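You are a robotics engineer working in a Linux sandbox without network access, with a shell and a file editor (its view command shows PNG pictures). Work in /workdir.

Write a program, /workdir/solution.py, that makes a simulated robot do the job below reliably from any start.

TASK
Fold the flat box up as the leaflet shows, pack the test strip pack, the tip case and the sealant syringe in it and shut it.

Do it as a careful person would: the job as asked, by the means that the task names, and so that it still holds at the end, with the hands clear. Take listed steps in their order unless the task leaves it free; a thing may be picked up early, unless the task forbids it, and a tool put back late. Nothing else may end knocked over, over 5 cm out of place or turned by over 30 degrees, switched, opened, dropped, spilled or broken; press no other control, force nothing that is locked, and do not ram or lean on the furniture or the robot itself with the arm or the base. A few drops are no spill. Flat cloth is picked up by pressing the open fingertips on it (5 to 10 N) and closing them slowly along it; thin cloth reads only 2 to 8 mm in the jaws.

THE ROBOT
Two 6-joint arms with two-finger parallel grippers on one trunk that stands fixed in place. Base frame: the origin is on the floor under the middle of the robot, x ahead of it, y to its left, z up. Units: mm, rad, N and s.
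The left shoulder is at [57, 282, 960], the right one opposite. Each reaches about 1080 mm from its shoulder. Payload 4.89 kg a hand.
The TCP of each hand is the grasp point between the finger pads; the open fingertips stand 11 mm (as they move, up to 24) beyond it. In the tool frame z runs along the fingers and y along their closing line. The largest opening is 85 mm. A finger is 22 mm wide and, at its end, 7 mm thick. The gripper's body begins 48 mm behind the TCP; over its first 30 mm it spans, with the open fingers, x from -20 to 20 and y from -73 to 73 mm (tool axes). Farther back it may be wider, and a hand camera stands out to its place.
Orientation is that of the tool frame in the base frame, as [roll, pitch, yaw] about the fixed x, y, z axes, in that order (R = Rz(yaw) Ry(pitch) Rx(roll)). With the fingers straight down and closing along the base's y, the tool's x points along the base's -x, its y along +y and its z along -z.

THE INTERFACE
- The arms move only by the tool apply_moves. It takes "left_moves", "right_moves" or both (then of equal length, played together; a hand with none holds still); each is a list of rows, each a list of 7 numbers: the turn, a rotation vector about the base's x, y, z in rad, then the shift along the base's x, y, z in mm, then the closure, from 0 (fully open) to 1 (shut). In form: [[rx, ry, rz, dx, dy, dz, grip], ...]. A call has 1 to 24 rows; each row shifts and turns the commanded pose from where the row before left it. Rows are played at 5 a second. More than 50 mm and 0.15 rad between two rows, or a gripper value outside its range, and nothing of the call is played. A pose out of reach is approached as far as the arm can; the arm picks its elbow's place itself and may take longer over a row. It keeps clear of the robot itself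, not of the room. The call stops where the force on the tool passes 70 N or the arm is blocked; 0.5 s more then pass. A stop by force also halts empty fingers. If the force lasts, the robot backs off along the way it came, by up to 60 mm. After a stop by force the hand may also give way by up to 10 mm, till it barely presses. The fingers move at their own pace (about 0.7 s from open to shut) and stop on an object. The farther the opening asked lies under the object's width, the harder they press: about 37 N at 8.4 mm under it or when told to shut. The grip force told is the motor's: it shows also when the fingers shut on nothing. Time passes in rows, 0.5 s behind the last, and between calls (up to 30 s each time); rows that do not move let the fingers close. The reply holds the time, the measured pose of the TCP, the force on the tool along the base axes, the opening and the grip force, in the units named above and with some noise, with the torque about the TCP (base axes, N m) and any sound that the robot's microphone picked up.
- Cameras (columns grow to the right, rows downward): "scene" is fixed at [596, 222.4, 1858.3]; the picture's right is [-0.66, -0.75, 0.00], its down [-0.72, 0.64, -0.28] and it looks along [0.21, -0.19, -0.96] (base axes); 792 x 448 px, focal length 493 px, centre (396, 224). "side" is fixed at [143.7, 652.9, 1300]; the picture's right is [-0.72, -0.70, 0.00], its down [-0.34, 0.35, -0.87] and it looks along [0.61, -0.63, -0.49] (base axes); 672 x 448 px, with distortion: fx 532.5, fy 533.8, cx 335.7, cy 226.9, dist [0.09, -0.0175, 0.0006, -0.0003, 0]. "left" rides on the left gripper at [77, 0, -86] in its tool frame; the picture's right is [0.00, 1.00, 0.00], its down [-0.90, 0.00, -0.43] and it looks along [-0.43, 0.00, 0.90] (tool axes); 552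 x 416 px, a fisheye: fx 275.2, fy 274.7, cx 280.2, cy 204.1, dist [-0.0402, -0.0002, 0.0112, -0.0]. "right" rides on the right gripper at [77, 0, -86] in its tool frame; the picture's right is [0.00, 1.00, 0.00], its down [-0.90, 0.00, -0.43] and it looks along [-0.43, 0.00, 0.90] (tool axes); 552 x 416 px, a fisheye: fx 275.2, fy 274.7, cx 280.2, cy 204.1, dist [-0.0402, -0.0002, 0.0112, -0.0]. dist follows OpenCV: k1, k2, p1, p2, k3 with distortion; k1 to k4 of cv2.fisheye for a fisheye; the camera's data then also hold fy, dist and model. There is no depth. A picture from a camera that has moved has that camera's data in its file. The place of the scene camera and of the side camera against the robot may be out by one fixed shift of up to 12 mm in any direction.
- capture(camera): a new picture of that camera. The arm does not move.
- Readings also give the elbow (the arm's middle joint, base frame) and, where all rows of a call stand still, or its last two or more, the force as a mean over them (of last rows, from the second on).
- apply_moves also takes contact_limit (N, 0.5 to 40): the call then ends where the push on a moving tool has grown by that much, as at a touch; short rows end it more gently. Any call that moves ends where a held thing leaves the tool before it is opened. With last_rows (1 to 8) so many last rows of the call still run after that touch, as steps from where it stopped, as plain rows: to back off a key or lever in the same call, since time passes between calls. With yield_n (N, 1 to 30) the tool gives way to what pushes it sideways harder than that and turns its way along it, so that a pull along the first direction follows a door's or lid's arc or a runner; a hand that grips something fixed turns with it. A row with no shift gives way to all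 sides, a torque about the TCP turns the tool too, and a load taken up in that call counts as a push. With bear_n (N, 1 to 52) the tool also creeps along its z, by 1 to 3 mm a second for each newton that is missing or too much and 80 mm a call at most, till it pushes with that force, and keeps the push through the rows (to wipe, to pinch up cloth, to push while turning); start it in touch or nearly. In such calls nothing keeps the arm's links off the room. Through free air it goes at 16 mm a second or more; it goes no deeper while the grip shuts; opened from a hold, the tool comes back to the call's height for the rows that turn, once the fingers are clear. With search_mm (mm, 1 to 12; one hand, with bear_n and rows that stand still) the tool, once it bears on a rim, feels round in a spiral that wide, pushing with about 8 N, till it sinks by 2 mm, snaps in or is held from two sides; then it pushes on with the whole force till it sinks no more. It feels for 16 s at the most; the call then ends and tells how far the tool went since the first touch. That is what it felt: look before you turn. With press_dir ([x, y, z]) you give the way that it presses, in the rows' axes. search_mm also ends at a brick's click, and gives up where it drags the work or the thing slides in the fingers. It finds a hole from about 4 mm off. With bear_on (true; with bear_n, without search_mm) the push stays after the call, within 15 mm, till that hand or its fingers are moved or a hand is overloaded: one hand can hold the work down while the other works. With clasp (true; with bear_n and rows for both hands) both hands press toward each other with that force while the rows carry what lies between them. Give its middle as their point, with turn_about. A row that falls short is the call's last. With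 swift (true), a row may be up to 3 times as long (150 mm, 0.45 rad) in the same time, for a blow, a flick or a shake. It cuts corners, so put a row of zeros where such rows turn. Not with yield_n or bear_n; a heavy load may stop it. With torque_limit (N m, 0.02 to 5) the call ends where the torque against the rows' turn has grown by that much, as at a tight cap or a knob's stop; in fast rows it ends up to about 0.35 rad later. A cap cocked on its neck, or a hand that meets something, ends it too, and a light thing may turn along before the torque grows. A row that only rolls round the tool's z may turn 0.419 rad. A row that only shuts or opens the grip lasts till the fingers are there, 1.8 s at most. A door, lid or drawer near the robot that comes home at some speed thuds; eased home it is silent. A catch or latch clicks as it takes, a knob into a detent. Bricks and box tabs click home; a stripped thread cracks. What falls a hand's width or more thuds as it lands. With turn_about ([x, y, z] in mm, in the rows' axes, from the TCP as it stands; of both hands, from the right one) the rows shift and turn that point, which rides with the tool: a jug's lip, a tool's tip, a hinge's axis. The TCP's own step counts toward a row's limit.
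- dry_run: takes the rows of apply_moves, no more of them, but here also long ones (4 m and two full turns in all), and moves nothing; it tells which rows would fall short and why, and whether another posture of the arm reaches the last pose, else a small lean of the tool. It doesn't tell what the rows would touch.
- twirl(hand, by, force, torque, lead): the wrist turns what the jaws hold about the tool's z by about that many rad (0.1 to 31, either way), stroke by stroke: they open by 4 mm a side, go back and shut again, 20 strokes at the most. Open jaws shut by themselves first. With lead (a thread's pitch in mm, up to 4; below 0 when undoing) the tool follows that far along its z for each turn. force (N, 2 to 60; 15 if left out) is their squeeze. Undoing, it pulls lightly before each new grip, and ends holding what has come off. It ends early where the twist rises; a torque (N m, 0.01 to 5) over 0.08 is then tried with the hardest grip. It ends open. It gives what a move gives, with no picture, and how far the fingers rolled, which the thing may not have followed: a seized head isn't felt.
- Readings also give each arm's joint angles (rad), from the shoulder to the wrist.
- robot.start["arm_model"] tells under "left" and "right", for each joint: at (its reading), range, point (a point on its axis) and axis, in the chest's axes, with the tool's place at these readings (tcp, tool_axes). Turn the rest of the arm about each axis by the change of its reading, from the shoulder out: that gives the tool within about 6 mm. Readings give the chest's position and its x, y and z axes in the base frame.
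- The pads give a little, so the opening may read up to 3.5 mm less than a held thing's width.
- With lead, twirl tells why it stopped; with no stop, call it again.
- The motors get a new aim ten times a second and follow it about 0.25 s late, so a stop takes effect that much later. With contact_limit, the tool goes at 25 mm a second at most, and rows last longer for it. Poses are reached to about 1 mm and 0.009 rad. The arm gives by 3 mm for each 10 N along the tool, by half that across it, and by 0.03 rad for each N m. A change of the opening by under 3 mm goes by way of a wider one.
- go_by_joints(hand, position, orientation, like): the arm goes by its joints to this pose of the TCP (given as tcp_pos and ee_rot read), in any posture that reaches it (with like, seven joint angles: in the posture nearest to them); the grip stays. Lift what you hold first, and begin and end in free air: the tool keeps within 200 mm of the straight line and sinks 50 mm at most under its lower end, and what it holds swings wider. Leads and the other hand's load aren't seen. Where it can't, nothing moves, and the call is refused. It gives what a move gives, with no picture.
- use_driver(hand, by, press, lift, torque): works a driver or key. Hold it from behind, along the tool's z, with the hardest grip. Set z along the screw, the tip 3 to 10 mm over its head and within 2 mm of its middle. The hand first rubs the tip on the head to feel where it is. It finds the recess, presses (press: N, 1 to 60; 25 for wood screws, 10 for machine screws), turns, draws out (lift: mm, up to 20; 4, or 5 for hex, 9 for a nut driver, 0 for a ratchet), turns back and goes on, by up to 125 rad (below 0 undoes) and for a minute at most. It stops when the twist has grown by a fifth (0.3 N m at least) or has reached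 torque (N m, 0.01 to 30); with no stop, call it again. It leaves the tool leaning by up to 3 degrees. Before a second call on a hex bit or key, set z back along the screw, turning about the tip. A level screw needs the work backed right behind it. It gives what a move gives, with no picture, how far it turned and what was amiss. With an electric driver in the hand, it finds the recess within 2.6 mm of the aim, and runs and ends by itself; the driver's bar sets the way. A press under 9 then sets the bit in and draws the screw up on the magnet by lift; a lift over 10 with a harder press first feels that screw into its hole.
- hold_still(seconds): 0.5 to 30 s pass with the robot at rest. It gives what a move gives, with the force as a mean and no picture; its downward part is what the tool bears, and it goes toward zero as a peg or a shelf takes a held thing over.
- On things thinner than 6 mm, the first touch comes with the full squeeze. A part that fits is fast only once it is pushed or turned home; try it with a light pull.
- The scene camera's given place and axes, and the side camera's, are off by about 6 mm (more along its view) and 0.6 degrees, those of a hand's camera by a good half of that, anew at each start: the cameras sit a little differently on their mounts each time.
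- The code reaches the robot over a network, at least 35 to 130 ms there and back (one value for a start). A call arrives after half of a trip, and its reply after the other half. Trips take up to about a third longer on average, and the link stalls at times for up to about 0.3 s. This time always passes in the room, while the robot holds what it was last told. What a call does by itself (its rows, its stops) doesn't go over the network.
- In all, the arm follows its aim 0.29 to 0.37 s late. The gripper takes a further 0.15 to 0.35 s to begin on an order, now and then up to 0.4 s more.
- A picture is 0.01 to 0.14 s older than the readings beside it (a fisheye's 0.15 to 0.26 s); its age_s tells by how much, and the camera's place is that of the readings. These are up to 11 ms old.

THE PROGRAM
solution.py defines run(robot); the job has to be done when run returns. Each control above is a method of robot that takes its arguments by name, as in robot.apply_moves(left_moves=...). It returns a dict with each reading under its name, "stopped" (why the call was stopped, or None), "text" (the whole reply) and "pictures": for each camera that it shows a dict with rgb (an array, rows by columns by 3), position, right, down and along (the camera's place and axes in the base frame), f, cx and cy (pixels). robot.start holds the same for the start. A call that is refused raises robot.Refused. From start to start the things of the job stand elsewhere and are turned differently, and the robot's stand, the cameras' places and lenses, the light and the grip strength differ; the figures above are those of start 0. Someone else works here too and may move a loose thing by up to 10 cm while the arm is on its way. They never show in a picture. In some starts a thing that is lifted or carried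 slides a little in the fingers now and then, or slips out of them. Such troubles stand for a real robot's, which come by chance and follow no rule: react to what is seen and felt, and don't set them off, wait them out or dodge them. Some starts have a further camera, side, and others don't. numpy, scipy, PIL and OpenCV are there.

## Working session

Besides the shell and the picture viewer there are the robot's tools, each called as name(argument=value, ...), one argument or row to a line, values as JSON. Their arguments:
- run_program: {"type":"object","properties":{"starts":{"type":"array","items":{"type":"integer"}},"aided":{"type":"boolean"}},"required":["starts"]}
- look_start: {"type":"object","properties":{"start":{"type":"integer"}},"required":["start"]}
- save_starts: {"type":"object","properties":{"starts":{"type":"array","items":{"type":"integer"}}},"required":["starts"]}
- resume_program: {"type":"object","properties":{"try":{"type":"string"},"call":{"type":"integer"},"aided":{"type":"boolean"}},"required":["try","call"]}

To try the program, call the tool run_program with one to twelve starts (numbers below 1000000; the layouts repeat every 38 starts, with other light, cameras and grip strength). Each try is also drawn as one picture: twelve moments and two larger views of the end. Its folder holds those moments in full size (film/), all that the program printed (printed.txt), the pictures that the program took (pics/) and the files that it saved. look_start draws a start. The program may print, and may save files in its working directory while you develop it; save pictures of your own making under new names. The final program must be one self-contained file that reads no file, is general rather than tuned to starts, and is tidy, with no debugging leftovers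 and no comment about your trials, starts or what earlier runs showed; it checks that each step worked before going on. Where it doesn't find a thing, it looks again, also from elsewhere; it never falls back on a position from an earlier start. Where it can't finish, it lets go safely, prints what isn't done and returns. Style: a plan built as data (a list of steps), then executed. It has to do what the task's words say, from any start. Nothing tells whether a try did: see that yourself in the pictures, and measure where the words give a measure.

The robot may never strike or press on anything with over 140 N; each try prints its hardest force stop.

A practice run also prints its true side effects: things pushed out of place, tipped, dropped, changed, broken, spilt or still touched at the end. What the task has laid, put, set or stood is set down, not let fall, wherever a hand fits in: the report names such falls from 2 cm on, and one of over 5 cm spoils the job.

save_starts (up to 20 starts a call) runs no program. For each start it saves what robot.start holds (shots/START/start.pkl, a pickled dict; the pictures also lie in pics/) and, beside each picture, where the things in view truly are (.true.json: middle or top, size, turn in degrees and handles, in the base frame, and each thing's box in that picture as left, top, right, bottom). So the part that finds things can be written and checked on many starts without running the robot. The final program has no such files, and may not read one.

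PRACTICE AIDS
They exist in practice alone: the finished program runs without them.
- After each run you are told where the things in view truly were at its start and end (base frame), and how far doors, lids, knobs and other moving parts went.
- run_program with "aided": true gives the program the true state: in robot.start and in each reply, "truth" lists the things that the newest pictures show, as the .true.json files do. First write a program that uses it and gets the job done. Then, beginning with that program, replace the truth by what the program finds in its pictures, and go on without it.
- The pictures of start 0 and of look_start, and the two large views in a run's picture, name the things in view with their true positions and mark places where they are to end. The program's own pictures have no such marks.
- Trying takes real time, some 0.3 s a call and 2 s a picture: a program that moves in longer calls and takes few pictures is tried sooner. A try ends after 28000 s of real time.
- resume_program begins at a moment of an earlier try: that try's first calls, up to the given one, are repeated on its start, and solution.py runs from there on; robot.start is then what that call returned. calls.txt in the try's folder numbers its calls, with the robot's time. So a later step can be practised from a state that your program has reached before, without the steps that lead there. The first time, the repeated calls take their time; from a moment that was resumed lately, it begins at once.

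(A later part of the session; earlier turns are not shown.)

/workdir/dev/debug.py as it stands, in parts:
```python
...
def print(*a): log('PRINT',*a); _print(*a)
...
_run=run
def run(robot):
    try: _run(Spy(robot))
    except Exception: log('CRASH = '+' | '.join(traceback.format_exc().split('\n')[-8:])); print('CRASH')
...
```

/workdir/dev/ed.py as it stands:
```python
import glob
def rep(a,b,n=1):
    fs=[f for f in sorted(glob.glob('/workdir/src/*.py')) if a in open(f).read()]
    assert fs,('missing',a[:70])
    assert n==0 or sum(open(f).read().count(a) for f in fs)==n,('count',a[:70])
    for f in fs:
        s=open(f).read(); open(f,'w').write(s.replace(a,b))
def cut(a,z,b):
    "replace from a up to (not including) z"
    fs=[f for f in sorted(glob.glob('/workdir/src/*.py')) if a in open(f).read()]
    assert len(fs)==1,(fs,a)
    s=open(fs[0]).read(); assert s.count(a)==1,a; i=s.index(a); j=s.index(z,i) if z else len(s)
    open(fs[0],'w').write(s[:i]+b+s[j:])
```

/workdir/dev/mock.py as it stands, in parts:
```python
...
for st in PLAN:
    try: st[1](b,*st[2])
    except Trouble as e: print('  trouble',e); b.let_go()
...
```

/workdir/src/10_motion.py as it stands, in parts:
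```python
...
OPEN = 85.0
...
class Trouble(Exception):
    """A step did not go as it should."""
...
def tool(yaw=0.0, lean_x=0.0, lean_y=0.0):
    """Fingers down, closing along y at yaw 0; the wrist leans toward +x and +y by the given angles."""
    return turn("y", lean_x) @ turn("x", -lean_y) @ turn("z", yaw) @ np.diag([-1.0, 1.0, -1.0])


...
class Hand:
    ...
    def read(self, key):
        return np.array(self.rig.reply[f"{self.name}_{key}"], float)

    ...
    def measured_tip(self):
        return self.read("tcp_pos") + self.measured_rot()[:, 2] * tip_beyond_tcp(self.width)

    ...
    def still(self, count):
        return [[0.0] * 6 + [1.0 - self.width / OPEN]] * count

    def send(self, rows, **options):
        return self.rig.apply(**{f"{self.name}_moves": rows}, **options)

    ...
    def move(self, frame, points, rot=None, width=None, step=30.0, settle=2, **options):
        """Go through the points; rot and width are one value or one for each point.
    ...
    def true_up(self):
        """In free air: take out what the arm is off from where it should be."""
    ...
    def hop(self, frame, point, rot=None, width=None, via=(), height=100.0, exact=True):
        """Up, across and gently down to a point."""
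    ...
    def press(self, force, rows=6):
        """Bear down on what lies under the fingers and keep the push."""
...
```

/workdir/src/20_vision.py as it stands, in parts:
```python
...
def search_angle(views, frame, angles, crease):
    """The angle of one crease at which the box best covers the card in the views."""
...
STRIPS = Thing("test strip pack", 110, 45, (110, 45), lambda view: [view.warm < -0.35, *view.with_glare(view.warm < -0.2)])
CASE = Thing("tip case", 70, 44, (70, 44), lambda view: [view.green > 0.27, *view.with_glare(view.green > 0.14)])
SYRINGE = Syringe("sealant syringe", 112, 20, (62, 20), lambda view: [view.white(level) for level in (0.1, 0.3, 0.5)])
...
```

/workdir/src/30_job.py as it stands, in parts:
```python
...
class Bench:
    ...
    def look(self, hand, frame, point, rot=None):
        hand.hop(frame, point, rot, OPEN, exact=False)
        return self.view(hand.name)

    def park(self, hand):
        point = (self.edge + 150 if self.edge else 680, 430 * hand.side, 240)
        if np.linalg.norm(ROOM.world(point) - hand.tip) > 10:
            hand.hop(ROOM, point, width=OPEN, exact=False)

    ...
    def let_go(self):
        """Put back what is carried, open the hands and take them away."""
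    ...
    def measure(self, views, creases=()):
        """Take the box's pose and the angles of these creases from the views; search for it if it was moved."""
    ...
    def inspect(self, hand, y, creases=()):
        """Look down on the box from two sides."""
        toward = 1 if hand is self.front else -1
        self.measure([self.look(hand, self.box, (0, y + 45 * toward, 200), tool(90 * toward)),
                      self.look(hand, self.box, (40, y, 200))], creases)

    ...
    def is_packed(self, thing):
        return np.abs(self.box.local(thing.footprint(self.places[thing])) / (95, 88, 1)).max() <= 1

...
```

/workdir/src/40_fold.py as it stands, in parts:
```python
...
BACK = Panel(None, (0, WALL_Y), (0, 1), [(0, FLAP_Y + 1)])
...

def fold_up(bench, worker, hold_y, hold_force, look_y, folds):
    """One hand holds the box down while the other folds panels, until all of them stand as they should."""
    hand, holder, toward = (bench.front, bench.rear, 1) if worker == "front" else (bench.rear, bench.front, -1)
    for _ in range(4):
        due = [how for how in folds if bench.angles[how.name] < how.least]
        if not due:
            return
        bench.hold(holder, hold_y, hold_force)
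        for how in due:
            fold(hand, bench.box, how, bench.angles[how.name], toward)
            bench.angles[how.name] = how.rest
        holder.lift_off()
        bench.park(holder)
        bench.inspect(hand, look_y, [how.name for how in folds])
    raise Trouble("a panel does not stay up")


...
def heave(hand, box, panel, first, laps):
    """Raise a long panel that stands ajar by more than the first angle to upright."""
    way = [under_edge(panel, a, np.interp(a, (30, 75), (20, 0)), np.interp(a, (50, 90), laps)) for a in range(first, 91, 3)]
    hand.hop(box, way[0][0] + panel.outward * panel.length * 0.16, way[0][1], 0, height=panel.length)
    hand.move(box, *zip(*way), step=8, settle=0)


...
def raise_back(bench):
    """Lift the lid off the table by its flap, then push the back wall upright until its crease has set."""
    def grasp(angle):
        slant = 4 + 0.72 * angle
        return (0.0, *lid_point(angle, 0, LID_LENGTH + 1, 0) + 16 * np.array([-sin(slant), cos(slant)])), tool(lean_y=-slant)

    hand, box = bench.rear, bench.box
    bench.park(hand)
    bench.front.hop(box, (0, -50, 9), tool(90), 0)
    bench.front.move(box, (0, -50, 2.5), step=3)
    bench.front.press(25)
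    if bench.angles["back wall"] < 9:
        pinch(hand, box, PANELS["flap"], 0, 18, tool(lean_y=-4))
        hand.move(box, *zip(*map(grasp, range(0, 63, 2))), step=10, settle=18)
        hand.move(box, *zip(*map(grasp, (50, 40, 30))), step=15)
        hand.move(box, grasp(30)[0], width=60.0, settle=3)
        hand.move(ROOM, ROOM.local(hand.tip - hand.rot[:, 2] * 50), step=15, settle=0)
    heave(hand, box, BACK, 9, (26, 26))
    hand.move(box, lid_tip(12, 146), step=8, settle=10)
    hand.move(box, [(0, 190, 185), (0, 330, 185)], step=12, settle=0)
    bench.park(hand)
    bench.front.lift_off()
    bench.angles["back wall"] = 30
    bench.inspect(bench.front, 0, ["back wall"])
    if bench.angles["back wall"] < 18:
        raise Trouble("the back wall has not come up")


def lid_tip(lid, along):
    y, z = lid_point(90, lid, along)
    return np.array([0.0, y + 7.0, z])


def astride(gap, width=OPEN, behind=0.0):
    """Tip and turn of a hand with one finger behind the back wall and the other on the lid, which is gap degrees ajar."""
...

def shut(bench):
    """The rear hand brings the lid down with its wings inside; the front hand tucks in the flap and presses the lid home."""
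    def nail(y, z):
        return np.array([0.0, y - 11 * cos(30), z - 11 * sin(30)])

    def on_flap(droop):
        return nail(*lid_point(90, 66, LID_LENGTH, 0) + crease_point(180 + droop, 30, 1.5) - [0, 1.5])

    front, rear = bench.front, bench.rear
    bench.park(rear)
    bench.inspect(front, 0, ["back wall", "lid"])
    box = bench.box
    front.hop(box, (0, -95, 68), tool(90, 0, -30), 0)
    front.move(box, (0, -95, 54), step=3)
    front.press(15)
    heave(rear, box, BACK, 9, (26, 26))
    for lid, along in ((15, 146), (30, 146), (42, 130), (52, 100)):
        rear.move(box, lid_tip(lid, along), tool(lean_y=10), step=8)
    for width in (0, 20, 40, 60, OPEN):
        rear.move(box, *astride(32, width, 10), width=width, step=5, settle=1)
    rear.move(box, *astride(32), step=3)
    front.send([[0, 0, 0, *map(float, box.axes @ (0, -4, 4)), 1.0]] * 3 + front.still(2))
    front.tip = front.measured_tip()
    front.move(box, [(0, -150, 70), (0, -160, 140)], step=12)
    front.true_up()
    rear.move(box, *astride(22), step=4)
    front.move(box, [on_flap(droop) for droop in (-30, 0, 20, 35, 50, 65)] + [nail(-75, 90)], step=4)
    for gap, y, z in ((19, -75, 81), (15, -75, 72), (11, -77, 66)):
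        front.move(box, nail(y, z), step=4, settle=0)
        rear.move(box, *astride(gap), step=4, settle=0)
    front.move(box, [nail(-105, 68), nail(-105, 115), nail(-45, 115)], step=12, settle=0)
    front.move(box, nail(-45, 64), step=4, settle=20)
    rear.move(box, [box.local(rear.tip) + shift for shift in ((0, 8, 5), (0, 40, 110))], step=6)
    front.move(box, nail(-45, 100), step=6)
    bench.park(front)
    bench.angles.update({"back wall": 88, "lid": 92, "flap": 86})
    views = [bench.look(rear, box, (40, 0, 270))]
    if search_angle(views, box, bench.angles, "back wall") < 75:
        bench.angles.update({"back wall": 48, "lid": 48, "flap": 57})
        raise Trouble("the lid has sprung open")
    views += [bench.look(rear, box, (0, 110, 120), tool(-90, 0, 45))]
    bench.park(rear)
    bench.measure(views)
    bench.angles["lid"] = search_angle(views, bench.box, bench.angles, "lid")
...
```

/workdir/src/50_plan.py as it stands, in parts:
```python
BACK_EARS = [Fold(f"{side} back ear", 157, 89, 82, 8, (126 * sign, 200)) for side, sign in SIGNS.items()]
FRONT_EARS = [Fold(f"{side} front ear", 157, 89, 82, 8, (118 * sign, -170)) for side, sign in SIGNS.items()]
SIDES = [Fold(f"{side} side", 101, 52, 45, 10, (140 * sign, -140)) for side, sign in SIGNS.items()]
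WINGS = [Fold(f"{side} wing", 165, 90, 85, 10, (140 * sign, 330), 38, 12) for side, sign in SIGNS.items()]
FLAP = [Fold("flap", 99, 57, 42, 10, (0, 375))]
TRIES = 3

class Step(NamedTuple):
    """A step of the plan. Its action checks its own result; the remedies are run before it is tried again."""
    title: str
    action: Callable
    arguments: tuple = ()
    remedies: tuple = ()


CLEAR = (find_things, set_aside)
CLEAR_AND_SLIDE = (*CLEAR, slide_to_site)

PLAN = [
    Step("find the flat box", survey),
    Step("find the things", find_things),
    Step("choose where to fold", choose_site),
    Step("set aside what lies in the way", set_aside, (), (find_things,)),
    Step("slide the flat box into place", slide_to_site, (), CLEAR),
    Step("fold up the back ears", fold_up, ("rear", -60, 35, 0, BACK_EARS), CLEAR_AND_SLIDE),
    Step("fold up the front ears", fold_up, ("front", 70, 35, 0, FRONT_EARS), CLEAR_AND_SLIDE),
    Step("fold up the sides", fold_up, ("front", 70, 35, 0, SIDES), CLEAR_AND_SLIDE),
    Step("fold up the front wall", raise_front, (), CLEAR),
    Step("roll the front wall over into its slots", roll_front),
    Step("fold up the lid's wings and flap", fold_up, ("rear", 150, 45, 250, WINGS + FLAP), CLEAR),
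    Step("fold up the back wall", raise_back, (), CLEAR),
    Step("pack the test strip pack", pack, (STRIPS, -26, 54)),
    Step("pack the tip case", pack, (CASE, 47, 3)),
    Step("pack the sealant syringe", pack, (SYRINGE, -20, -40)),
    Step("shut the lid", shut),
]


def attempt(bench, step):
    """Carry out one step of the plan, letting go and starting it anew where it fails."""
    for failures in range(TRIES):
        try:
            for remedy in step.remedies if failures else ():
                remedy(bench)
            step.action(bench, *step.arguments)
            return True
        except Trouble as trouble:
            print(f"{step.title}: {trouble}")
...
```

resume_program(
  try="049_start91",
  call=479,
  aided=true,
)

```text
start 91: the program ran to its end; ended at 1539 s after 156 calls; force stops 2, the hardest at 78 N; side effects: none; picture: runs/050_start91/film.png
truly, at the start (base frame, mm): flat box middle [698.0, -18.0, 741.0], turned -31.0 degrees; test strip pack middle [703.0, 458.0, 749.0], turned -74.0 degrees; flat box inside top [699.0, -16.0, 743.0], turned -31.0 degrees; tip case middle [832.0, -266.0, 750.0], turned 172.0 degrees; sealant syringe middle [736.0, -371.0, 750.0], turned -177.0 degrees; flat box inner wall middle [607.0, -167.0, 741.0], turned to -0.0 degrees (shut 90.0, open 0.0); flat box wall top middle [622.0, -143.0, 741.0], turned to -0.0 degrees (shut 90.0, open 0.0); flat box front wall middle [637.0, -118.0, 741.0], turned to -0.0 degrees (shut 90.0, open 0.0); flat box left front ear middle [533.0, -55.0, 741.0], turned to -0.0 degrees (shut 90.0, open 0.0); flat box right front ear middle [741.0, -182.0, 741.0], turned to -0.0 degrees (shut 90.0, open 0.0); flat box left back ear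 middle [655.0, 145.0, 741.0], turned to 0.0 degrees (shut 90.0, open 0.0); flat box left lid wing middle [723.0, 239.0, 741.0], turned to 0.0 degrees (shut 90.0, open 0.0); flat box left side middle [594.0, 46.0, 741.0], turned to 0.0 degrees (shut 90.0, open 0.0); flat box right side middle [803.0, -81.0, 741.0], turned to 0.0 degrees (shut 90.0, open 0.0); flat box lid middle [817.0, 178.0, 741.0], turned to 0.0 degrees (shut 90.0, open 0.0); flat box back wall middle [759.0, 82.0, 741.0], turned to -0.0 degrees (shut 90.0, open 0.0)
truly, at the end (base frame, mm): flat box middle [620.0, -34.0, 741.0], turned -5.0 degrees; test strip pack middle [702.0, 459.0, 749.0], turned -76.0 degrees; flat box inside top [621.0, -32.0, 743.0], turned -5.0 degrees; tip case middle [667.0, -33.0, 753.0], turned 175.0 degrees; sealant syringe middle [595.0, -70.0, 753.0], turned 84.0 degrees; flat box wall top middle [613.0, -122.0, 793.0], turned to 88.1 degrees (shut 90.0, open 0.0); flat box front wall middle [613.0, -125.0, 767.0], turned to 89.4 degrees (shut 90.0, open 0.0); flat box inner wall middle [613.0, -118.0, 768.0], turned to 91.1 degrees (shut 90.0, open 0.0); flat box lid middle [629.0, 62.0, 865.0], turned to 55.0 degrees (shut 90.0, open 0.0); flat box lid flap middle [625.0, 19.0, 960.0], turned to 32.0 degrees (shut 90.0, open 0.0); flat box left lid wing middle [535.0, 50.0, 862.0], turned to 90.3 degrees (shut 90.0, open 0.0); flat box right lid wing middle [721.0, 34.0, 862.0], turned to 84.5 degrees (shut 90.0, open 0.0); flat box back wall middle [630.0, 73.0, 762.0], turned to 52.8 degrees (shut 90.0, open 0.0); flat box left back ear middle [560.0, 60.0, 767.0], turned to 90.1 degrees (shut 90.0, open 0.0); flat box right back ear middle [696.0, 48.0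, 767.0], turned to 90.4 degrees (shut 90.0, open 0.0)
truly, parts that move: flat box inner wall turns from 90 (shut) to 0 (open) degrees: -0 at the start, -0 to 91.1 on the way, 91.1 at the end; flat box wall top turns from 90 (shut) to 0 (open) degrees: -0 at the start, -0 to 90.8 on the way, 88.1 at the end; flat box front wall turns from 90 (shut) to 0 (open) degrees: -0 at the start, -0 to 90.5 on the way, 89.4 at the end; flat box left front ear turns from 90 (shut) to 0 (open) degrees: -0 at the start, -0 to 89.9 on the way, 89.6 at the end; flat box right front ear turns from 90 (shut) to 0 (open) degrees: -0 at the start, -0 to 89.9 on the way, 89.6 at the end; flat box left back ear turns from 90 (shut) to 0 (open) degrees: 0 at the start, 0 to 112 on the way, 90.1 at the end; flat box left lid wing turns from 90 (shut) to 0 (open) degrees: 0 at the start, 0 to 93.5 on the way, 90.3 at the end; flat box left side turns from 90 (shut) to 0 (open) degrees: 0 at the start, 0 to 89.3 on the way, 89.1 at the end
pack the sealant syringe: TEST drop
shut the lid: the lid has sprung open
shut the lid: the left arm stopped in row 7 (left hand): the force on the tool passed its limit at 71 N (the readings are from after the stop); the commanded pose is now the measured one
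shut the lid: the left arm stopped in row 4 (left hand): the force on the tool passed its limit at 78 N (the readings are from after the stop); the commanded pose is now the measured one
Not done: shut the lid
```

```bash
cd /workdir; head -1 runs/050*/log.txt | cut -c1-300; dev/st 050 15 '[A-Zx]=|FIT|PRINT|!!' | sed -E 's/ [0-9]+s / /; s/true.*//' | tr -s ' ' | tr '\n' '|' | cut -c1-3000; sed -n '376,392p' runs/050*/calls.txt | cut -c1-90
```

```text
start  box=(612,-20,741,-2,0) pack=(702,459,749,-76,0) case=(658,-17,753,178,0) syringe=(736,-371,750,-177,0) WT=91 RS=89 FL=54 IW=88 RBE=90 RFE=90 FW=89 LS=89 LBE=90 LFE=90 BW=29
== 050_start91|FIT#534 612.8 -20.0 -1.8 q0.98 {'back wall': 27, 'lid': 1} |FIT#534 612.8 -20.0 -1.8 q0.98 {'back wall': 28, 'lid': 1} |#542 l -0,271,110 F 1,-0,1 w0 LID=0 |#543 l -1,164,191 F -0,1,0 w0 syringe=(589,-57,753,88,180) LID=4 |#544 l -1,100,200 F 1,1,-0 w0 LID=6 |#545 l -0,62,194 F -1,1,0 w0 box=(612,-20,742,-2,0) case=(658,-17,754,178,0) syringe=(589,-57,753,88,179) LID=14 |#546 l -1,27,180 F -0,2,-1 w0 case=(658,-17,753,178,0) syringe=(589,-57,753,88,180) LID=28 |#547 l -1,13,150 F 1,1,1 w0 box=(612,-20,741,-2,0) LID=40 |#548 l -1,21,116 F 1,-0,1 w0 LID=50 BW=90 |#549 l -1,38,87 F -0,-0,3 w0 LID=58 |#550 l -0,46,81 F 1,-0,4 w20 LID=62 |#551 l -1,53,74 F 1,1,2 w41 LID=64 |#552 l -1,61,67 F -1,0,2 w65 LID=57 |#558 l -1,58,55 F 0,-0,1 w85 box=(612,-24,741,-2,0) case=(658,-20,753,178,0) syringe=(589,-62,753,88,180) LID=67 |#559 l -1,57,54 F 0,1,1 w85 case=(658,-21,753,178,0) LID=70 |#560 l -0,55,51 F 0,2,2 w85 box=(612,-26,741,-2,0) case=(659,-22,753,178,0) syringe=(589,-63,753,88,180) LID=74 |#561 l -0,54,49 F -1,0,1 w85 box=(613,-26,741,-2,0) case=(659,-23,753,178,0) syringe=(590,-64,753,88,180) LID=78 |#563 r 1,-54,63 F 1,0,8 w0 FL=9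 LID=88 |#565 l -0,94,158 F 0,0,-0 w85 FL=6 |#566 r 0,-53,96 F -0,-1,0 w0 FL=22 LID=80 BW=86 |#567 r -0,-54,241 F 1,-0,0 w0 LID=57 BW=58 LBE=88 |#569 l 0,94,270 F -1,-0,-1 w85 LID=55 BW=53 |PRINT shut the lid: the lid has sprung open|#578 r 0,46,199 F 0,-0,-0 w85 FL=24 LID=52 BW=49 |#580 r 42,1,199 F 1,-0,0 w85 LID=49 BW=46 |FIT#581 613.3 -25.6 -1.7 q0.79 {'back wall': 43, 'lid': 52} |FIT#581 613.3 -25.6 -1.7 q0.79 {'back wall': 43, 'lid': 53} |#592 l 0,99,200 F -1,-0,0 w0 LID=52 BW=51 |#593 l 0,62,194 F 0,-0,-1 w0 LID=56 BW=57 |#594 l 1,28,185 F -2,9,13 w0 box=(613,-26,744,-2,2) case=(659,-23,755,178,2) syringe=(590,-64,754,88,178) LID=61 B|#595 l 5,24,183 F -1,5,8 w13 box=(616,-31,744,-3,1) case=(662,-29,755,177,1) syringe=(592,-69,754,86,178) IW=90 RW|#596 l 5,23,180 F 1,3,2 w0 box=(616,-31,742,-3,0) case=(663,-28,753,177,0) syringe=(592,-68,753,86,180) LID=59 RBE|PRINT shut the lid: the left arm stopped in row 7 (left hand): the force on the tool passed its limit at 71 N (the readi|#597 l 5,23,180 F 2,0,2 w0 box=(616,-31,741,-3,0) |#598 l 5,23,210 F 0,0,-0 w0 RBE=90 LBE=90 |#600 r 2,-99,79 F -0,0,-0 w0 box=(616,-30,741,-3,0) case=(663,-27,753,177,0) syringe=(592,-67,753,86,180) |#601 l 5,23,239 F 0,-0,0 w0 LID=55 |#602 l 23,458,239 F -0,0,-0 w85 BW=35 LID=40 |#603 r 2,-98,240 F 0,-0,0 w0 FL=32 |FIT#608 617.0 -29.6 -3.0 q0.90 {'back wall': 29, 'lid': 48} |FIT#608 617.0 -29.6 -3.0 q0.90 {'back wall': 29, 'lid': 48} |#618 l -1,347,9 F -1,-0,-0 w0 WT=89 |#621 l -0,164,191 F 0,0,0 w0 LID=44 BW=41 |#622 l 1,101,200 F 1,1,-0 w0 LID=52 BW=51 |#623 l -0,64,194 F -0,-0,-1 w0 LID=57 BW=56 |#624 l -0,29,186 F -2,6,10 w0 box=(617,-30,744,-3,1) case=(663,-28,755,177,1) syringe=(593,-67,754,86,178) LID=61 |#625 l 4,21,180 F -4,26,58 w0 box=(619,-34,741,-5,0) case=(666,-33,753,175,0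) syringe=(594,-70,753,84,180) RW=85
376 942.8 s apply_moves
377 942.9 s capture
378 944.0 s apply_moves
379 947.4 s apply_moves
380 950.8 s apply_moves
381 957.9 s apply_moves
382 958.0 s capture
383 959.4 s apply_moves
384 962.7 s apply_moves
385 964.1 s apply_moves
386 966.0 s apply_moves
387 968.4 s apply_moves
388 973.5 s apply_moves
389 974.9 s apply_moves
390 976.3 s apply_moves
391 978.8 s apply_moves
392 981.4 s apply_moves
```

```bash
cd /workdir && cat > dev/x.py <<'E'
exec(open('dev/ed.py').read())
rep('''def shut(bench):
    """The rear hand brings the lid down with its wings inside; the front hand tucks in the flap and presses the lid home."""
''','''def hold_rim(hand, box):
    """Hold the tray by its front wall, with the hand leaning out of the lid's way."""
    hand.hop(box, (0, -95, 68), tool(90, 0, -30), 0)
    hand.move(box, (0, -95, 54), step=3)
    hand.press(15)


def release_rim(hand, box):
    hand.send([[0, 0, 0, *map(float, box.axes @ (0, -4, 4)), 1.0]] * 3 + hand.still(2))
    hand.tip = hand.measured_tip()
    hand.move(box, [(0, -150, 70), (0, -160, 140)], step=12)


def lay_back(bench):
    """Press a lid that has sprung open back to the table: bent as it is, its wings would catch on the back ears."""
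    hold_rim(bench.front, bench.box)
    bench.rear.hop(bench.box, (0, 0, 200), width=0, height=280, exact=False)
    bench.rear.move(bench.box, [(0, 140, 185), (0, 230, 135), (0, 280, 65), (0, 290, 10), (0, 200, 8)], step=10, settle=20)
    bench.rear.move(bench.box, [(0, 200, 60), (0, 130, 180)], step=10)
    bench.park(bench.rear)
    release_rim(bench.front, bench.box)
    bench.angles.update({"back wall": 15, "lid": 20, "flap": 50})


def lower_lid(bench):
    """The rear hand brings the lid down with its wings inside and keeps it ajar, astride the back wall."""
    front, rear = bench.front, bench.rear
    bench.park(rear)
    bench.inspect(front, 0, ["back wall", "lid"])
    box = bench.box
    hold_rim(front, box)
    heave(rear, box, BACK, 9, (26, 26))
    for lid, along in ((15, 146), (30, 146), (42, 130), (52, 100)):
        if rear.move(box, lid_tip(lid, along), tool(lean_y=10), step=8, contact_limit=12):
            raise Trouble("the lid catches")
    for width in (0, 20, 40, 60, OPEN):
        rear.move(box, *astride(32, width, 10), width=width, step=5, settle=1)
    rear.move(box, *astride(32), step=3)
    release_rim(front, box)


def tuck_flap(front, rear, box):
    """The front hand bends the flap in behind the front wall while the rear hand lowers the lid, and presses the lid home."""
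''')
cut('''    front, rear = bench.front, bench.rear
    bench.park(rear)
    bench.inspect(front, 0, ["back wall", "lid"])
    box = bench.box
    front.hop(''','    front.true_up()','')
cut('''    bench.park(front)
    bench.angles.update({"back wall": 88''','','''

def shut(bench):
    """Shut the lid and look, from above and from the side, that it stays level with the rim."""
    lower_lid(bench)
    tuck_flap(bench.front, bench.rear, bench.box)
    hand = bench.rear
    bench.park(bench.front)
    bench.angles.update({"back wall": 88, "lid": 92, "flap": 86})
    for _ in range(3):
        views = [bench.look(hand, bench.box, (40, 0, 270))]
        if search_angle(views, bench.box, bench.angles, "back wall") < 75:
            raise Trouble("the lid has sprung open")
        hand.move(bench.box, (40, 0, 170))
        views += [bench.look(hand, bench.box, (0, 110, 120), tool(-90, 0, 45))]
        bench.park(hand)
        bench.measure(views)
        if search_angle(views, bench.box, bench.angles, "lid") >= 89:
            return
        hand.hop(bench.box, (0, -45, 100), width=0)
        hand.move(bench.box, (0, -45, 53), step=4, settle=20)
    raise Trouble("the lid is not shut")


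''')
E
python3 dev/x.py; sed -i 's/^_sd=set_down; _drops=.*/_sd=set_down; _drops=[]/; s/^pass/FIRST=15/' dev/x1.txt; X="$(cat dev/x1.txt)" dev/mk 048_start85 12
```

```text
/workdir/runs/048_start85 call 465
```

resume_program(
  try="048_start85",
  call=465,
  aided=true,
)

```text
start 85: the program ran to its end; ended at 1342 s after 103 calls; force stops 0; side effects: none; picture: runs/051_start85/film.png
truly, at the start (base frame, mm): flat box middle [794.0, -70.0, 741.0], turned 17.0 degrees; test strip pack middle [758.0, 383.0, 749.0], turned -118.0 degrees; flat box inside top [793.0, -68.0, 743.0], turned 17.0 degrees; tip case middle [912.0, -399.0, 750.0], turned 71.0 degrees; sealant syringe middle [689.0, -409.0, 750.0], turned 1.0 degrees; flat box left front ear middle [710.0, -217.0, 741.0], turned to -0.0 degrees (shut 90.0, open 0.0); flat box left side middle [677.0, -105.0, 741.0], turned to 0.0 degrees (shut 90.0, open 0.0); flat box left lid wing middle [620.0, 121.0, 741.0], turned to 0.0 degrees (shut 90.0, open 0.0); flat box left back ear middle [643.0, 7.0, 741.0], turned to 0.0 degrees (shut 90.0, open 0.0); flat box wall top middle [835.0, -210.0, 741.0], turned to -0.0 degrees (shut 90.0, open 0.0); flat box inner wall middle [844.0, -237.0, 741.0], turned to -0.0 degrees (shut 90.0, open 0.0); flat box front wall middle [827.0, -182.0, 741.0], turned to -0.0 degrees (shut 90.0, open 0.0); flat box lid middle [728.0, 150.0, 741.0], turned to 0.0 degrees (shut 90.0, open 0.0); flat box lid flap middle [697.0, 253.0, 741.0], turned to 0.0 degrees (shut 90.0, open 0.0); flat box back wall middle [760.0, 43.0, 741.0], turned to -0.0 degrees (shut 90.0, open 0.0); flat box right lid wing middle [834.0, 185.0, 741.0], turned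 to 0.0 degrees (shut 90.0, open 0.0)
truly, at the end (base frame, mm): flat box middle [664.0, -80.0, 741.0], turned 1.0 degrees; test strip pack middle [640.0, -25.0, 752.0], turned -179.0 degrees; flat box inside top [664.0, -78.0, 743.0], turned 1.0 degrees; tip case middle [712.0, -76.0, 753.0], turned 0.0 degrees; sealant syringe middle [648.0, -120.0, 753.0], turned 91.0 degrees; flat box wall top middle [665.0, -168.0, 793.0], turned to 88.6 degrees (shut 90.0, open 0.0); flat box front wall middle [665.0, -172.0, 767.0], turned to 89.4 degrees (shut 90.0, open 0.0); flat box right front ear middle [733.0, -167.0, 767.0], turned to 89.6 degrees (shut 90.0, open 0.0); flat box inner wall middle [665.0, -164.0, 768.0], turned to 90.6 degrees (shut 90.0, open 0.0); flat box left front ear middle [597.0, -169.0, 767.0], turned to 89.6 degrees (shut 90.0, open 0.0); flat box lid flap middle [663.0, -26.0, 961.0], turned to 30.3 degrees (shut 90.0, open 0.0); flat box right side middle [761.0, -78.0, 767.0], turned to 89.1 degrees (shut 90.0, open 0.0); flat box lid middle [663.0, 16.0, 865.0], turned to 55.0 degrees (shut 90.0, open 0.0); flat box left side middle [567.0, -81.0, 767.0], turned to 89.1 degrees (shut 90.0, open 0.0); flat box right lid wing middle [754.0, -3.0, 862.0], turned to 92.3 degrees (shut 90.0, open 0.0)
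truly, parts that move: flat box left front ear turns from 90 (shut) to 0 (open) degrees: -0 at the start, -0 to 156.7 on the way, 89.6 at the end; flat box left side turns from 90 (shut) to 0 (open) degrees: 0 at the start, -0.1 to 92 on the way, 89.1 at the end; flat box left lid wing turns from 90 (shut) to 0 (open) degrees: 0 at the start, -0.3 to 157.3 on the way, 89.9 at the end; flat box left back ear turns from 90 (shut) to 0 (open) degrees: 0 at the start, 0 to 157.8 on the way, 91.3 at the end; flat box wall top turns from 90 (shut) to 0 (open) degrees: -0 at the start, -0 to 98.2 on the way, 88.6 at the end; flat box inner wall turns from 90 (shut) to 0 (open) degrees: -0 at the start, -0.2 to 110.6 on the way, 90.6 at the end; flat box front wall turns from 90 (shut) to 0 (open) degrees: -0 at the start, -0 to 94.9 on the way, 89.4 at the end; flat box lid turns from 90 (shut) to 0 (open) degrees: 0 at the start, -1.2 to 88.3 on the way, 55 at the end
shut the lid: the lid has sprung open
shut the lid: the lid catches
shut the lid: the lid catches
Not done: shut the lid
```

```bash
cd /workdir; W=250 dev/st 051 15 'LID=|BW=|FIT|PRINT|!!|ANG' | sed -E 's/ [0-9]+s / /; s/true.*//; s/ (case|pack|syringe)=[^ ]*//g' | tr -s ' ' | tr '\n' '|' | cut -c600-3200
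```

```text
 -0,56,49 F 1,-0,2 w85 LID=76 |#498 l -1,54,47 F -0,0,0 w85 LID=80 |#500 r -1,-54,63 F 1,0,8 w0 FL=12 LID=88 |#503 r -0,-54,95 F 0,-0,1 w0 FL=25 LID=81 BW=87 |#504 r -1,-53,240 F 0,-0,0 w0 LID=57 BW=60 RBE=88 LBE=89 |#506 l -2,94,267 F 0,0,0 w85 LID=55 BW=53 |ANG back wall 18.0|PRINT shut the lid: the lid has sprung open|#515 r 1,45,200 F -0,-1,1 w85 LID=53 BW=49 |#517 r 41,-1,199 F -1,0,0 w85 FL=29 BW=46 |FIT#518 663.7 -80.5 0.9 q0.71 {'back wall': 97, 'lid': 80} |ANG back wall 0.0|ANG lid 78.0|FIT#518 663.7 -80.5 0.8 q0.85 {'back wall': 30, 'lid': 57} |#530 l 3,63,194 F 1,0,0 w0 LID=57 |#531 l 3,33,185 F 0,2,0 w0 box=(664,-80,743,1,1) LID=61 !! stopped in row 6 (left hand): the force on the tool changed by as much as was asked; the commanded pose now |PRINT shut the lid: the lid catches|#534 l 3,33,215 F -1,1,-0 w0 LID=58 |#537 l 3,32,239 F 0,1,-0 w0 LID=55 |#541 r -1,46,199 F 0,0,0 w86 LID=53 LBE=91 BW=49 RBE=91 |#543 r 38,-0,199 F -0,0,0 w86 BW=46 |FIT#544 663.8 -80.0 0.9 q0.87 {'back wall': 59, 'lid': 32} |ANG back wall 32.0|ANG lid 56.0|FIT#544 663.8 -80.0 0.9 q0.87 {'back wall': 59, 'lid': 32} |#558 l -1,63,195 F 0,-0,0 w0 LID=57 |#559 l -0,33,186 F -1,2,-0 w0 box=(664,-80,742,1,0) LID=61 !! stopped in row 6 (left hand): the force on the tool changed by as much as was asked; the commanded pose n|PRINT shut the lid: the lid catches|#562 l -1,33,216 F 0,-0,0 w0 LID=58 |#565 l -0,34,240 F 1,-0,-1 w0 LID=55 |PRINT Not done: shut the lid|
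```

```bash
cd /workdir && sed -i 's/Step("shut the lid", shut),/Step("shut the lid", shut, (), (lay_back,)),/' src/50_plan.py && X="$(cat dev/x1.txt)" dev/mk 048_start85 12
```

```text
/workdir/runs/048_start85 call 465
```

resume_program(
  try="048_start85",
  call=465,
  aided=true,
)

```text
start 85: the program ran to its end; ended at 1563 s after 194 calls; force stops 0; side effects: none; picture: runs/052_start85/film.png
truly, at the start (base frame, mm): flat box middle [794.0, -70.0, 741.0], turned 17.0 degrees; test strip pack middle [758.0, 383.0, 749.0], turned -118.0 degrees; flat box inside top [793.0, -68.0, 743.0], turned 17.0 degrees; tip case middle [912.0, -399.0, 750.0], turned 71.0 degrees; sealant syringe middle [689.0, -409.0, 750.0], turned 1.0 degrees; flat box left front ear middle [710.0, -217.0, 741.0], turned to -0.0 degrees (shut 90.0, open 0.0); flat box left side middle [677.0, -105.0, 741.0], turned to 0.0 degrees (shut 90.0, open 0.0); flat box left lid wing middle [620.0, 121.0, 741.0], turned to 0.0 degrees (shut 90.0, open 0.0); flat box left back ear middle [643.0, 7.0, 741.0], turned to 0.0 degrees (shut 90.0, open 0.0); flat box wall top middle [835.0, -210.0, 741.0], turned to -0.0 degrees (shut 90.0, open 0.0); flat box inner wall middle [844.0, -237.0, 741.0], turned to -0.0 degrees (shut 90.0, open 0.0); flat box front wall middle [827.0, -182.0, 741.0], turned to -0.0 degrees (shut 90.0, open 0.0); flat box lid middle [728.0, 150.0, 741.0], turned to 0.0 degrees (shut 90.0, open 0.0); flat box lid flap middle [697.0, 253.0, 741.0], turned to 0.0 degrees (shut 90.0, open 0.0); flat box back wall middle [760.0, 43.0, 741.0], turned to -0.0 degrees (shut 90.0, open 0.0); flat box right lid wing middle [834.0, 185.0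, 741.0], turned to 0.0 degrees (shut 90.0, open 0.0)
truly, at the end (base frame, mm): flat box middle [664.0, -79.0, 741.0], turned 1.0 degrees; test strip pack middle [640.0, -24.0, 752.0], turned -179.0 degrees; flat box inside top [664.0, -77.0, 743.0], turned 1.0 degrees; tip case middle [712.0, -75.0, 753.0], turned 1.0 degrees; sealant syringe middle [649.0, -119.0, 753.0], turned 91.0 degrees; flat box lid flap middle [659.0, 256.0, 759.0], turned to 17.9 degrees (shut 90.0, open 0.0); flat box wall top middle [665.0, -167.0, 793.0], turned to 88.5 degrees (shut 90.0, open 0.0); flat box front wall middle [666.0, -170.0, 767.0], turned to 89.4 degrees (shut 90.0, open 0.0); flat box right front ear middle [733.0, -166.0, 767.0], turned to 89.6 degrees (shut 90.0, open 0.0); flat box inner wall middle [665.0, -163.0, 768.0], turned to 90.7 degrees (shut 90.0, open 0.0); flat box right lid wing middle [752.0, 154.0, 767.0], turned to 92.8 degrees (shut 90.0, open 0.0); flat box lid middle [661.0, 151.0, 747.0], turned to 3.3 degrees (shut 90.0, open 0.0); flat box left lid wing middle [569.0, 151.0, 767.0], turned to 90.7 degrees (shut 90.0, open 0.0); flat box right side middle [761.0, -77.0, 767.0], turned to 89.1 degrees (shut 90.0, open 0.0); flat box left side middle [567.0, -80.0, 767.0], turned to 89.1 degrees (shut 90.0, open 0.0)
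truly, parts that move: flat box left front ear turns from 90 (shut) to 0 (open) degrees: -0 at the start, -0 to -0 on the way, -0 at the end; flat box left side turns from 90 (shut) to 0 (open) degrees: 0 at the start, 0 to 89.2 on the way, 89.1 at the end; flat box left lid wing turns from 90 (shut) to 0 (open) degrees: 0 at the start, 0 to 90.9 on the way, 90.7 at the end; flat box left back ear turns from 90 (shut) to 0 (open) degrees: 0 at the start, 0 to 91.1 on the way, 88.8 at the end; flat box wall top turns from 90 (shut) to 0 (open) degrees: -0 at the start, -0 to 89 on the way, 88.5 at the end; flat box inner wall turns from 90 (shut) to 0 (open) degrees: -0 at the start, -0 to 90.7 on the way, 90.7 at the end; flat box front wall turns from 90 (shut) to 0 (open) degrees: -0 at the start, -0 to 90.2 on the way, 89.4 at the end; flat box lid turns from 90 (shut) to 0 (open) degrees: 0 at the start, -0.6 to 89.1 on the way, 3.3 at the end
shut the lid: the lid has sprung open
shut the lid: the lid has sprung open
shut the lid: the lid has sprung open
Not done: shut the lid
```

```bash
cd /workdir && W=250 dev/st 052 15 'LID=|BW=|FIT|PRINT|!!|ANG' | sed -E 's/ [0-9]+s / /; s/true.*//; s/ (case|pack|syringe)=[^ ]*//g; s/!!.*/!!/' | tr -s ' ' | tr '\n' '|' | cut -c850-3000
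```

```text
FL=19 LID=81 BW=86 |#505 r -1,-54,239 F 0,0,0 w0 LID=57 BW=60 LBE=89 RBE=88 |#507 l -2,96,268 F 0,-0,-0 w85 BW=53 |ANG back wall 19.0|PRINT shut the lid: the lid has sprung open|#527 l -1,213,145 F 0,-1,0 w0 FL=26 LID=30 BW=22 |#528 l 2,228,8 F 0,-0,-1 w0 LID=3 BW=0 |#529 l -1,200,8 F -0,-0,1 w0 LID=5 |#530 l 0,131,181 F 1,-0,-1 w0 LID=8 |FIT#539 663.8 -80.2 0.9 q0.96 {'back wall': 0, 'lid': 7} |ANG back wall 0.0|ANG lid 6.0|FIT#539 663.8 -80.2 0.9 q0.96 {'back wall': 0, 'lid': 7} |#547 l 2,346,7 F 1,-0,2 w0 FL=5 LID=0 |#549 l -0,271,110 F -0,0,0 w0 FL=18 LID=4 |ANG back wall 0.0|PRINT shut the lid: the lid has sprung open|FIT#610 663.9 -79.4 1.0 q0.94 {'back wall': 2, 'lid': -1} |ANG back wall 0.0|ANG lid 1.0|FIT#610 663.9 -79.4 1.0 q0.94 {'back wall': 3, 'lid': -2} |#618 l -1,347,8 F -1,0,1 w0 FL=6 LID=0 |#620 l -1,271,112 F -0,1,-0 w0 FL=18 LID=3 |ANG back wall 0.0|PRINT shut the lid: the lid has sprung open|PRINT Not done: shut the lid|
```

```bash
cd /workdir && cat > dev/x.py <<'E'
exec(open('dev/ed.py').read())
rep('''    bench.park(bench.rear)
    release_rim(bench.front, bench.box)
    bench.angles.update({"back wall": 15, "lid": 20, "flap": 50})
''','''    release_rim(bench.front, bench.box)
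    bench.park(bench.front)
    bench.angles.update({"back wall": 0, "lid": 4, "flap": 40})
    bench.inspect(bench.rear, 250, ["flap", "near wing", "far wing"])
''')
cut('class Step(','def run(','''class Step(NamedTuple):
    """A step of the plan. Its action checks its own result; the remedies are steps to take before it is tried again."""
    title: str
    action: Callable
    arguments: dict = {}
    remedies: tuple = ()


FIND_THINGS = Step("find the things", find_things)
SET_ASIDE = Step("set aside what lies in the way", set_aside, remedies=(FIND_THINGS,))
CLEAR = (FIND_THINGS, SET_ASIDE)
SLIDE = Step("slide the flat box into place", slide_to_site, remedies=CLEAR)
FOLD_LID = Step("fold up the lid's wings and flap", fold_up,
                dict(folds=WINGS + FLAP, worker="rear", hold_y=150, hold_force=45, look_y=250), CLEAR)
RAISE_BACK = Step("fold up the back wall", raise_back, remedies=CLEAR)

PLAN = [
    Step("find the flat box", survey),
    FIND_THINGS,
    Step("choose where to fold", choose_site),
    SET_ASIDE,
    SLIDE,
    Step("fold up the back ears", fold_up, dict(folds=BACK_EARS, worker="rear", hold_y=-60), (*CLEAR, SLIDE)),
    Step("fold up the front ears", fold_up, dict(folds=FRONT_EARS, worker="front", hold_y=70), (*CLEAR, SLIDE)),
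    Step("fold up the sides", fold_up, dict(folds=SIDES, worker="front", hold_y=70), (*CLEAR, SLIDE)),
    Step("fold up the front wall", raise_front, remedies=CLEAR),
    Step("roll the front wall over into its slots", roll_front),
    FOLD_LID,
    RAISE_BACK,
    Step("pack the test strip pack", pack, dict(thing=STRIPS, x=-26, y=54)),
    Step("pack the tip case", pack, dict(thing=CASE, x=47, y=3)),
    Step("pack the sealant syringe", pack, dict(thing=SYRINGE, x=-20, y=-40)),
    Step("shut the lid", shut, remedies=(Step("lay the lid back", lay_back), FOLD_LID, RAISE_BACK)),
]


def attempt(bench, step):
    """Carry out one step of the plan, letting go and starting it anew where it fails."""
    for failures in range(TRIES):
        try:
            for part in (*step.remedies, step) if failures else (step,):
                part.action(bench, **part.arguments)
            return True
        except Trouble as trouble:
            print(f"{step.title}: {trouble}")
            bench.let_go()
    return False


''')
rep('def fold_up(bench, worker, hold_y, hold_force, look_y, folds):','def fold_up(bench, folds, worker, hold_y, hold_force=35, look_y=0):')
E
python3 dev/x.py; sed -i 's/st\[1\](b,\*st\[2\])/st[1](b,**st[2])/' dev/mock.py; dev/mk; python3 dev/mock.py 0 | tail -1; X="$(cat dev/x1.txt)" dev/mk 048_start85 12
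```

```text
shut the lid 486 1075 865/workdir/runs/048_start85 call 465
```

resume_program(
  try="048_start85",
  call=465,
  aided=true,
)

```text
start 85: the program ran to its end; ended at 1441 s after 146 calls; force stops 0; side effects: none; picture: runs/053_start85/film.png
truly, at the start (base frame, mm): flat box middle [794.0, -70.0, 741.0], turned 17.0 degrees; test strip pack middle [758.0, 383.0, 749.0], turned -118.0 degrees; flat box inside top [793.0, -68.0, 743.0], turned 17.0 degrees; tip case middle [912.0, -399.0, 750.0], turned 71.0 degrees; sealant syringe middle [689.0, -409.0, 750.0], turned 1.0 degrees; flat box left front ear middle [710.0, -217.0, 741.0], turned to -0.0 degrees (shut 90.0, open 0.0); flat box left side middle [677.0, -105.0, 741.0], turned to 0.0 degrees (shut 90.0, open 0.0); flat box left lid wing middle [620.0, 121.0, 741.0], turned to 0.0 degrees (shut 90.0, open 0.0); flat box left back ear middle [643.0, 7.0, 741.0], turned to 0.0 degrees (shut 90.0, open 0.0); flat box wall top middle [835.0, -210.0, 741.0], turned to -0.0 degrees (shut 90.0, open 0.0); flat box inner wall middle [844.0, -237.0, 741.0], turned to -0.0 degrees (shut 90.0, open 0.0); flat box front wall middle [827.0, -182.0, 741.0], turned to -0.0 degrees (shut 90.0, open 0.0); flat box lid middle [728.0, 150.0, 741.0], turned to 0.0 degrees (shut 90.0, open 0.0); flat box lid flap middle [697.0, 253.0, 741.0], turned to 0.0 degrees (shut 90.0, open 0.0); flat box back wall middle [760.0, 43.0, 741.0], turned to -0.0 degrees (shut 90.0, open 0.0); flat box right lid wing middle [834.0, 185.0, 741.0], turned to 0.0 degrees (shut 90.0, open 0.0)
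truly, at the end (base frame, mm): flat box middle [661.0, -81.0, 741.0], turned 1.0 degrees; test strip pack middle [637.0, -26.0, 752.0], turned -179.0 degrees; flat box inside top [661.0, -79.0, 743.0], turned 1.0 degrees; tip case middle [709.0, -77.0, 753.0], turned 0.0 degrees; sealant syringe middle [645.0, -120.0, 753.0], turned 91.0 degrees; flat box lid flap middle [658.0, 246.0, 768.0], turned to 53.4 degrees (shut 90.0, open 0.0); flat box wall top middle [662.0, -169.0, 793.0], turned to 88.7 degrees (shut 90.0, open 0.0); flat box front wall middle [662.0, -172.0, 767.0], turned to 89.4 degrees (shut 90.0, open 0.0); flat box right front ear middle [730.0, -168.0, 767.0], turned to 89.6 degrees (shut 90.0, open 0.0); flat box inner wall middle [662.0, -165.0, 768.0], turned to 90.4 degrees (shut 90.0, open 0.0); flat box left front ear middle [594.0, -170.0, 767.0], turned to 89.6 degrees (shut 90.0, open 0.0); flat box right lid wing middle [750.0, 152.0, 766.0], turned to 92.9 degrees (shut 90.0, open 0.0); flat box lid middle [659.0, 148.0, 746.0], turned to 3.0 degrees (shut 90.0, open 0.0); flat box left lid wing middle [567.0, 150.0, 766.0], turned to 90.8 degrees (shut 90.0, open 0.0); flat box right side middle [758.0, -80.0, 767.0], turned to 89.1 degrees (shut 90.0, open 0.0); flat box left side middle [564.0, -82.0, 767.0], turned to 89.1 degrees (shut 90.0, open 0.0)
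truly, parts that move: flat box left front ear turns from 90 (shut) to 0 (open) degrees: -0 at the start, -0 to 89.7 on the way, 89.6 at the end; flat box left side turns from 90 (shut) to 0 (open) degrees: 0 at the start, 0 to 89.1 on the way, 89.1 at the end; flat box left lid wing turns from 90 (shut) to 0 (open) degrees: 0 at the start, 0 to 90.9 on the way, 90.8 at the end; flat box left back ear turns from 90 (shut) to 0 (open) degrees: 0 at the start, 0 to 91.3 on the way, 88.9 at the end; flat box wall top turns from 90 (shut) to 0 (open) degrees: -0 at the start, -0 to 89 on the way, 88.7 at the end; flat box inner wall turns from 90 (shut) to 0 (open) degrees: -0 at the start, -0 to 90.4 on the way, 90.4 at the end; flat box front wall turns from 90 (shut) to 0 (open) degrees: -0 at the start, -0 to 90 on the way, 89.4 at the end; flat box lid turns from 90 (shut) to 0 (open) degrees: 0 at the start, -0.6 to 89.4 on the way, 3 at the end
shut the lid: the lid has sprung open
shut the lid: something is in the way of the right hand
shut the lid: something is in the way of the right hand
Not done: shut the lid
```

```bash
cd /workdir; grep -B4 -m1 'in the way' runs/053*/log.txt | cut -c1-110
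```

```text
#566 1327s l 44,509,239 F 0,-0,-0 w85 
#567 1331s r -1,-51,99 F 0,0,-0 w0 
#568 1335s r -1,-50,22 F -0,1,1 w0 !! stopped in row 4 (right hand): the force on the tool changed by as much 
#569 1336s r -1,-50,22 F -0,1,1 w0 
PRINT shut the lid: something is in the way of the right hand
```

```bash
cd /workdir && cat > dev/x.py <<'E'
exec(open('dev/ed.py').read())
rep('''    bench.front.hop(box, (0, -50, 9), tool(90), 0)
    bench.front.move(box, (0, -50, 2.5), step=3)
''','''    free_x = 60 if bench.is_packed(SYRINGE) else 0
    bench.front.hop(box, (free_x, -50, 9), tool(90), 0)
    bench.front.move(box, (free_x, -50, 2.5), step=3)
''')
E
python3 dev/x.py; X="$(cat dev/x1.txt)" dev/mk 048_start85 12
```

```text
/workdir/runs/048_start85 call 465
```

resume_program(
  try="048_start85",
  call=465,
  aided=true,
)

```text
start 85: the program ran to its end; ended at 1615 s after 212 calls; force stops 0; side effects: none; picture: runs/054_start85/film.png
truly, at the start (base frame, mm): flat box middle [794.0, -70.0, 741.0], turned 17.0 degrees; test strip pack middle [758.0, 383.0, 749.0], turned -118.0 degrees; flat box inside top [793.0, -68.0, 743.0], turned 17.0 degrees; tip case middle [912.0, -399.0, 750.0], turned 71.0 degrees; sealant syringe middle [689.0, -409.0, 750.0], turned 1.0 degrees; flat box left front ear middle [710.0, -217.0, 741.0], turned to -0.0 degrees (shut 90.0, open 0.0); flat box left side middle [677.0, -105.0, 741.0], turned to 0.0 degrees (shut 90.0, open 0.0); flat box left lid wing middle [620.0, 121.0, 741.0], turned to 0.0 degrees (shut 90.0, open 0.0); flat box left back ear middle [643.0, 7.0, 741.0], turned to 0.0 degrees (shut 90.0, open 0.0); flat box wall top middle [835.0, -210.0, 741.0], turned to -0.0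 degrees (shut 90.0, open 0.0); flat box inner wall middle [844.0, -237.0, 741.0], turned to -0.0 degrees (shut 90.0, open 0.0); flat box front wall middle [827.0, -182.0, 741.0], turned to -0.0 degrees (shut 90.0, open 0.0); flat box lid middle [728.0, 150.0, 741.0], turned to 0.0 degrees (shut 90.0, open 0.0); flat box lid flap middle [697.0, 253.0, 741.0], turned to 0.0 degrees (shut 90.0, open 0.0); flat box back wall middle [760.0, 43.0, 741.0], turned to -0.0 degrees (shut 90.0, open 0.0); flat box right lid wing middle [834.0, 185.0, 741.0], turned to 0.0 degrees (shut 90.0, open 0.0)
truly, at the end (base frame, mm): flat box middle [662.0, -81.0, 741.0], turned 0.0 degrees; test strip pack middle [639.0, -26.0, 752.0], turned -180.0 degrees; flat box inside top [662.0, -79.0, 743.0], turned 0.0 degrees; tip case middle [710.0, -77.0, 753.0], turned 0.0 degrees; sealant syringe middle [646.0, -121.0, 753.0], turned 90.0 degrees; flat box lid flap middle [661.0, 230.0, 824.0], turned to 57.6 degrees (shut 90.0, open 0.0); flat box wall top middle [663.0, -169.0, 793.0], turned to 88.5 degrees (shut 90.0, open 0.0); flat box front wall middle [663.0, -173.0, 767.0], turned to 89.4 degrees (shut 90.0, open 0.0); flat box right front ear middle [730.0, -169.0, 768.0], turned to 89.6 degrees (shut 90.0, open 0.0); flat box inner wall middle [663.0, -165.0, 768.0], turned to 90.7 degrees (shut 90.0, open 0.0); flat box right lid wing middle [753.0, 141.0, 795.0], turned to 92.7 degrees (shut 90.0, open 0.0); flat box left front ear middle [595.0, -169.0, 768.0], turned to 89.6 degrees (shut 90.0, open 0.0); flat box lid middle [662.0, 144.0, 775.0], turned to 12.7 degrees (shut 90.0, open 0.0); flat box left lid wing middle [570.0, 140.0, 795.0], turned to 90.6 degrees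 (shut 90.0, open 0.0); flat box right side middle [759.0, -80.0, 767.0], turned to 89.0 degrees (shut 90.0, open 0.0); flat box left side middle [565.0, -81.0, 767.0], turned to 89.0 degrees (shut 90.0, open 0.0)
truly, parts that move: flat box left front ear turns from 90 (shut) to 0 (open) degrees: -0 at the start, -0 to 89.6 on the way, 89.6 at the end; flat box left side turns from 90 (shut) to 0 (open) degrees: 0 at the start, 0 to 89.1 on the way, 89 at the end; flat box left lid wing turns from 90 (shut) to 0 (open) degrees: 0 at the start, 0 to 90.9 on the way, 90.6 at the end; flat box left back ear turns from 90 (shut) to 0 (open) degrees: 0 at the start, 0 to 91.1 on the way, 88.7 at the end; flat box wall top turns from 90 (shut) to 0 (open) degrees: -0 at the start, -0 to 89 on the way, 88.5 at the end; flat box inner wall turns from 90 (shut) to 0 (open) degrees: -0 at the start, -0 to 90.7 on the way, 90.7 at the end; flat box front wall turns from 90 (shut) to 0 (open) degrees: -0 at the start, -0 to 90.2 on the way, 89.4 at the end; flat box lid turns from 90 (shut) to 0 (open) degrees: 0 at the start, -0.6 to 88.7 on the way, 12.7 at the end
shut the lid: the lid has sprung open
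shut the lid: the back wall has not come up
shut the lid: the back wall has not come up
Not done: shut the lid
```

```bash
cd /workdir && dev/rg 054 570 605 | grep -E 'LID=|BW=|FL=|FIT|PRINT' | sed -E 's/ [0-9]+s / /; s/true.*//; s/ (case|pack|syringe)=[^ ]*//g; s/!!.*/!!/' | tr -s ' ' | tr '\n' '|' | cut -c1-1000; echo; dev/st 048_start85 8 'LID=|BW=' | sed -E 's/ [0-9]+s / /' | tr -s ' ' | tr '\n' '|' | cut -c1-700
```

```text
#579 l -0,301,17 F 1,1,1 w56 FL=73 |#580 l 0,315,18 F 0,1,0 w11 FL=86 LID=1 |#581 l 0,315,18 F -0,-3,0 w3 FL=92 |#582 l 0,236,175 F -0,-2,-4 w3 FL=76 LID=16 |#583 l -0,183,209 F -0,-3,-5 w3 FL=71 |#585 l 1,278,127 F 2,-4,-2 w3 FL=81 |#586 l 0,279,127 F -0,-1,0 w60 FL=58 LID=14 |#588 l -0,259,224 F 0,-0,1 w60 BW=8 |#591 l -0,270,110 F 0,1,-0 w0 LID=27 |#592 l 0,163,190 F 0,0,0 w0 LID=42 |#593 l 2,100,201 F -0,0,1 w0 LID=49 |#594 l 1,69,195 F -0,1,1 w0 LID=54 |#595 l -0,330,185 F 0,0,0 w0 BW=6 |#600 r -2,44,200 F -0,0,1 w85 LID=13 |FIT#603 662.5 -81.5 0.5 q0.95 {'back wall': 12} |FIT#603 662.5 -81.5 0.5 q0.95 {'back wall': 12} |PRINT shut the lid: the back wall has not come up|

== 048_start85|#382 l 1,238,175 F -1,-4,-4 w3 box=(664,-76,741,1,0) FL=77 LID=11 |#385 l 2,279,129 F 3,-1,-0 w3 box=(664,-76,741,1,0) FL=84 LID=3 |#386 l 1,280,128 F 0,0,1 w60 FL=56 LID=-1 |#388 l 2,258,225 F -1,0,0 w60 BW=19 |#392 l -1,270,111 F 0,-0,1 w0 box=(664,-79,741,1,0) FL=62 LID=5 |#393 l -0,163,191 F 0,1,1 w0 FL=56 LID=10 |#395 l 0,68,196 F 1,1,1 w0 LID=12 |#396 l -0,327,186 F 0,-1,-1 w0 BW=36 |#401 r 1,46,201 F 0,0,1 w85 LID=0 |
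```

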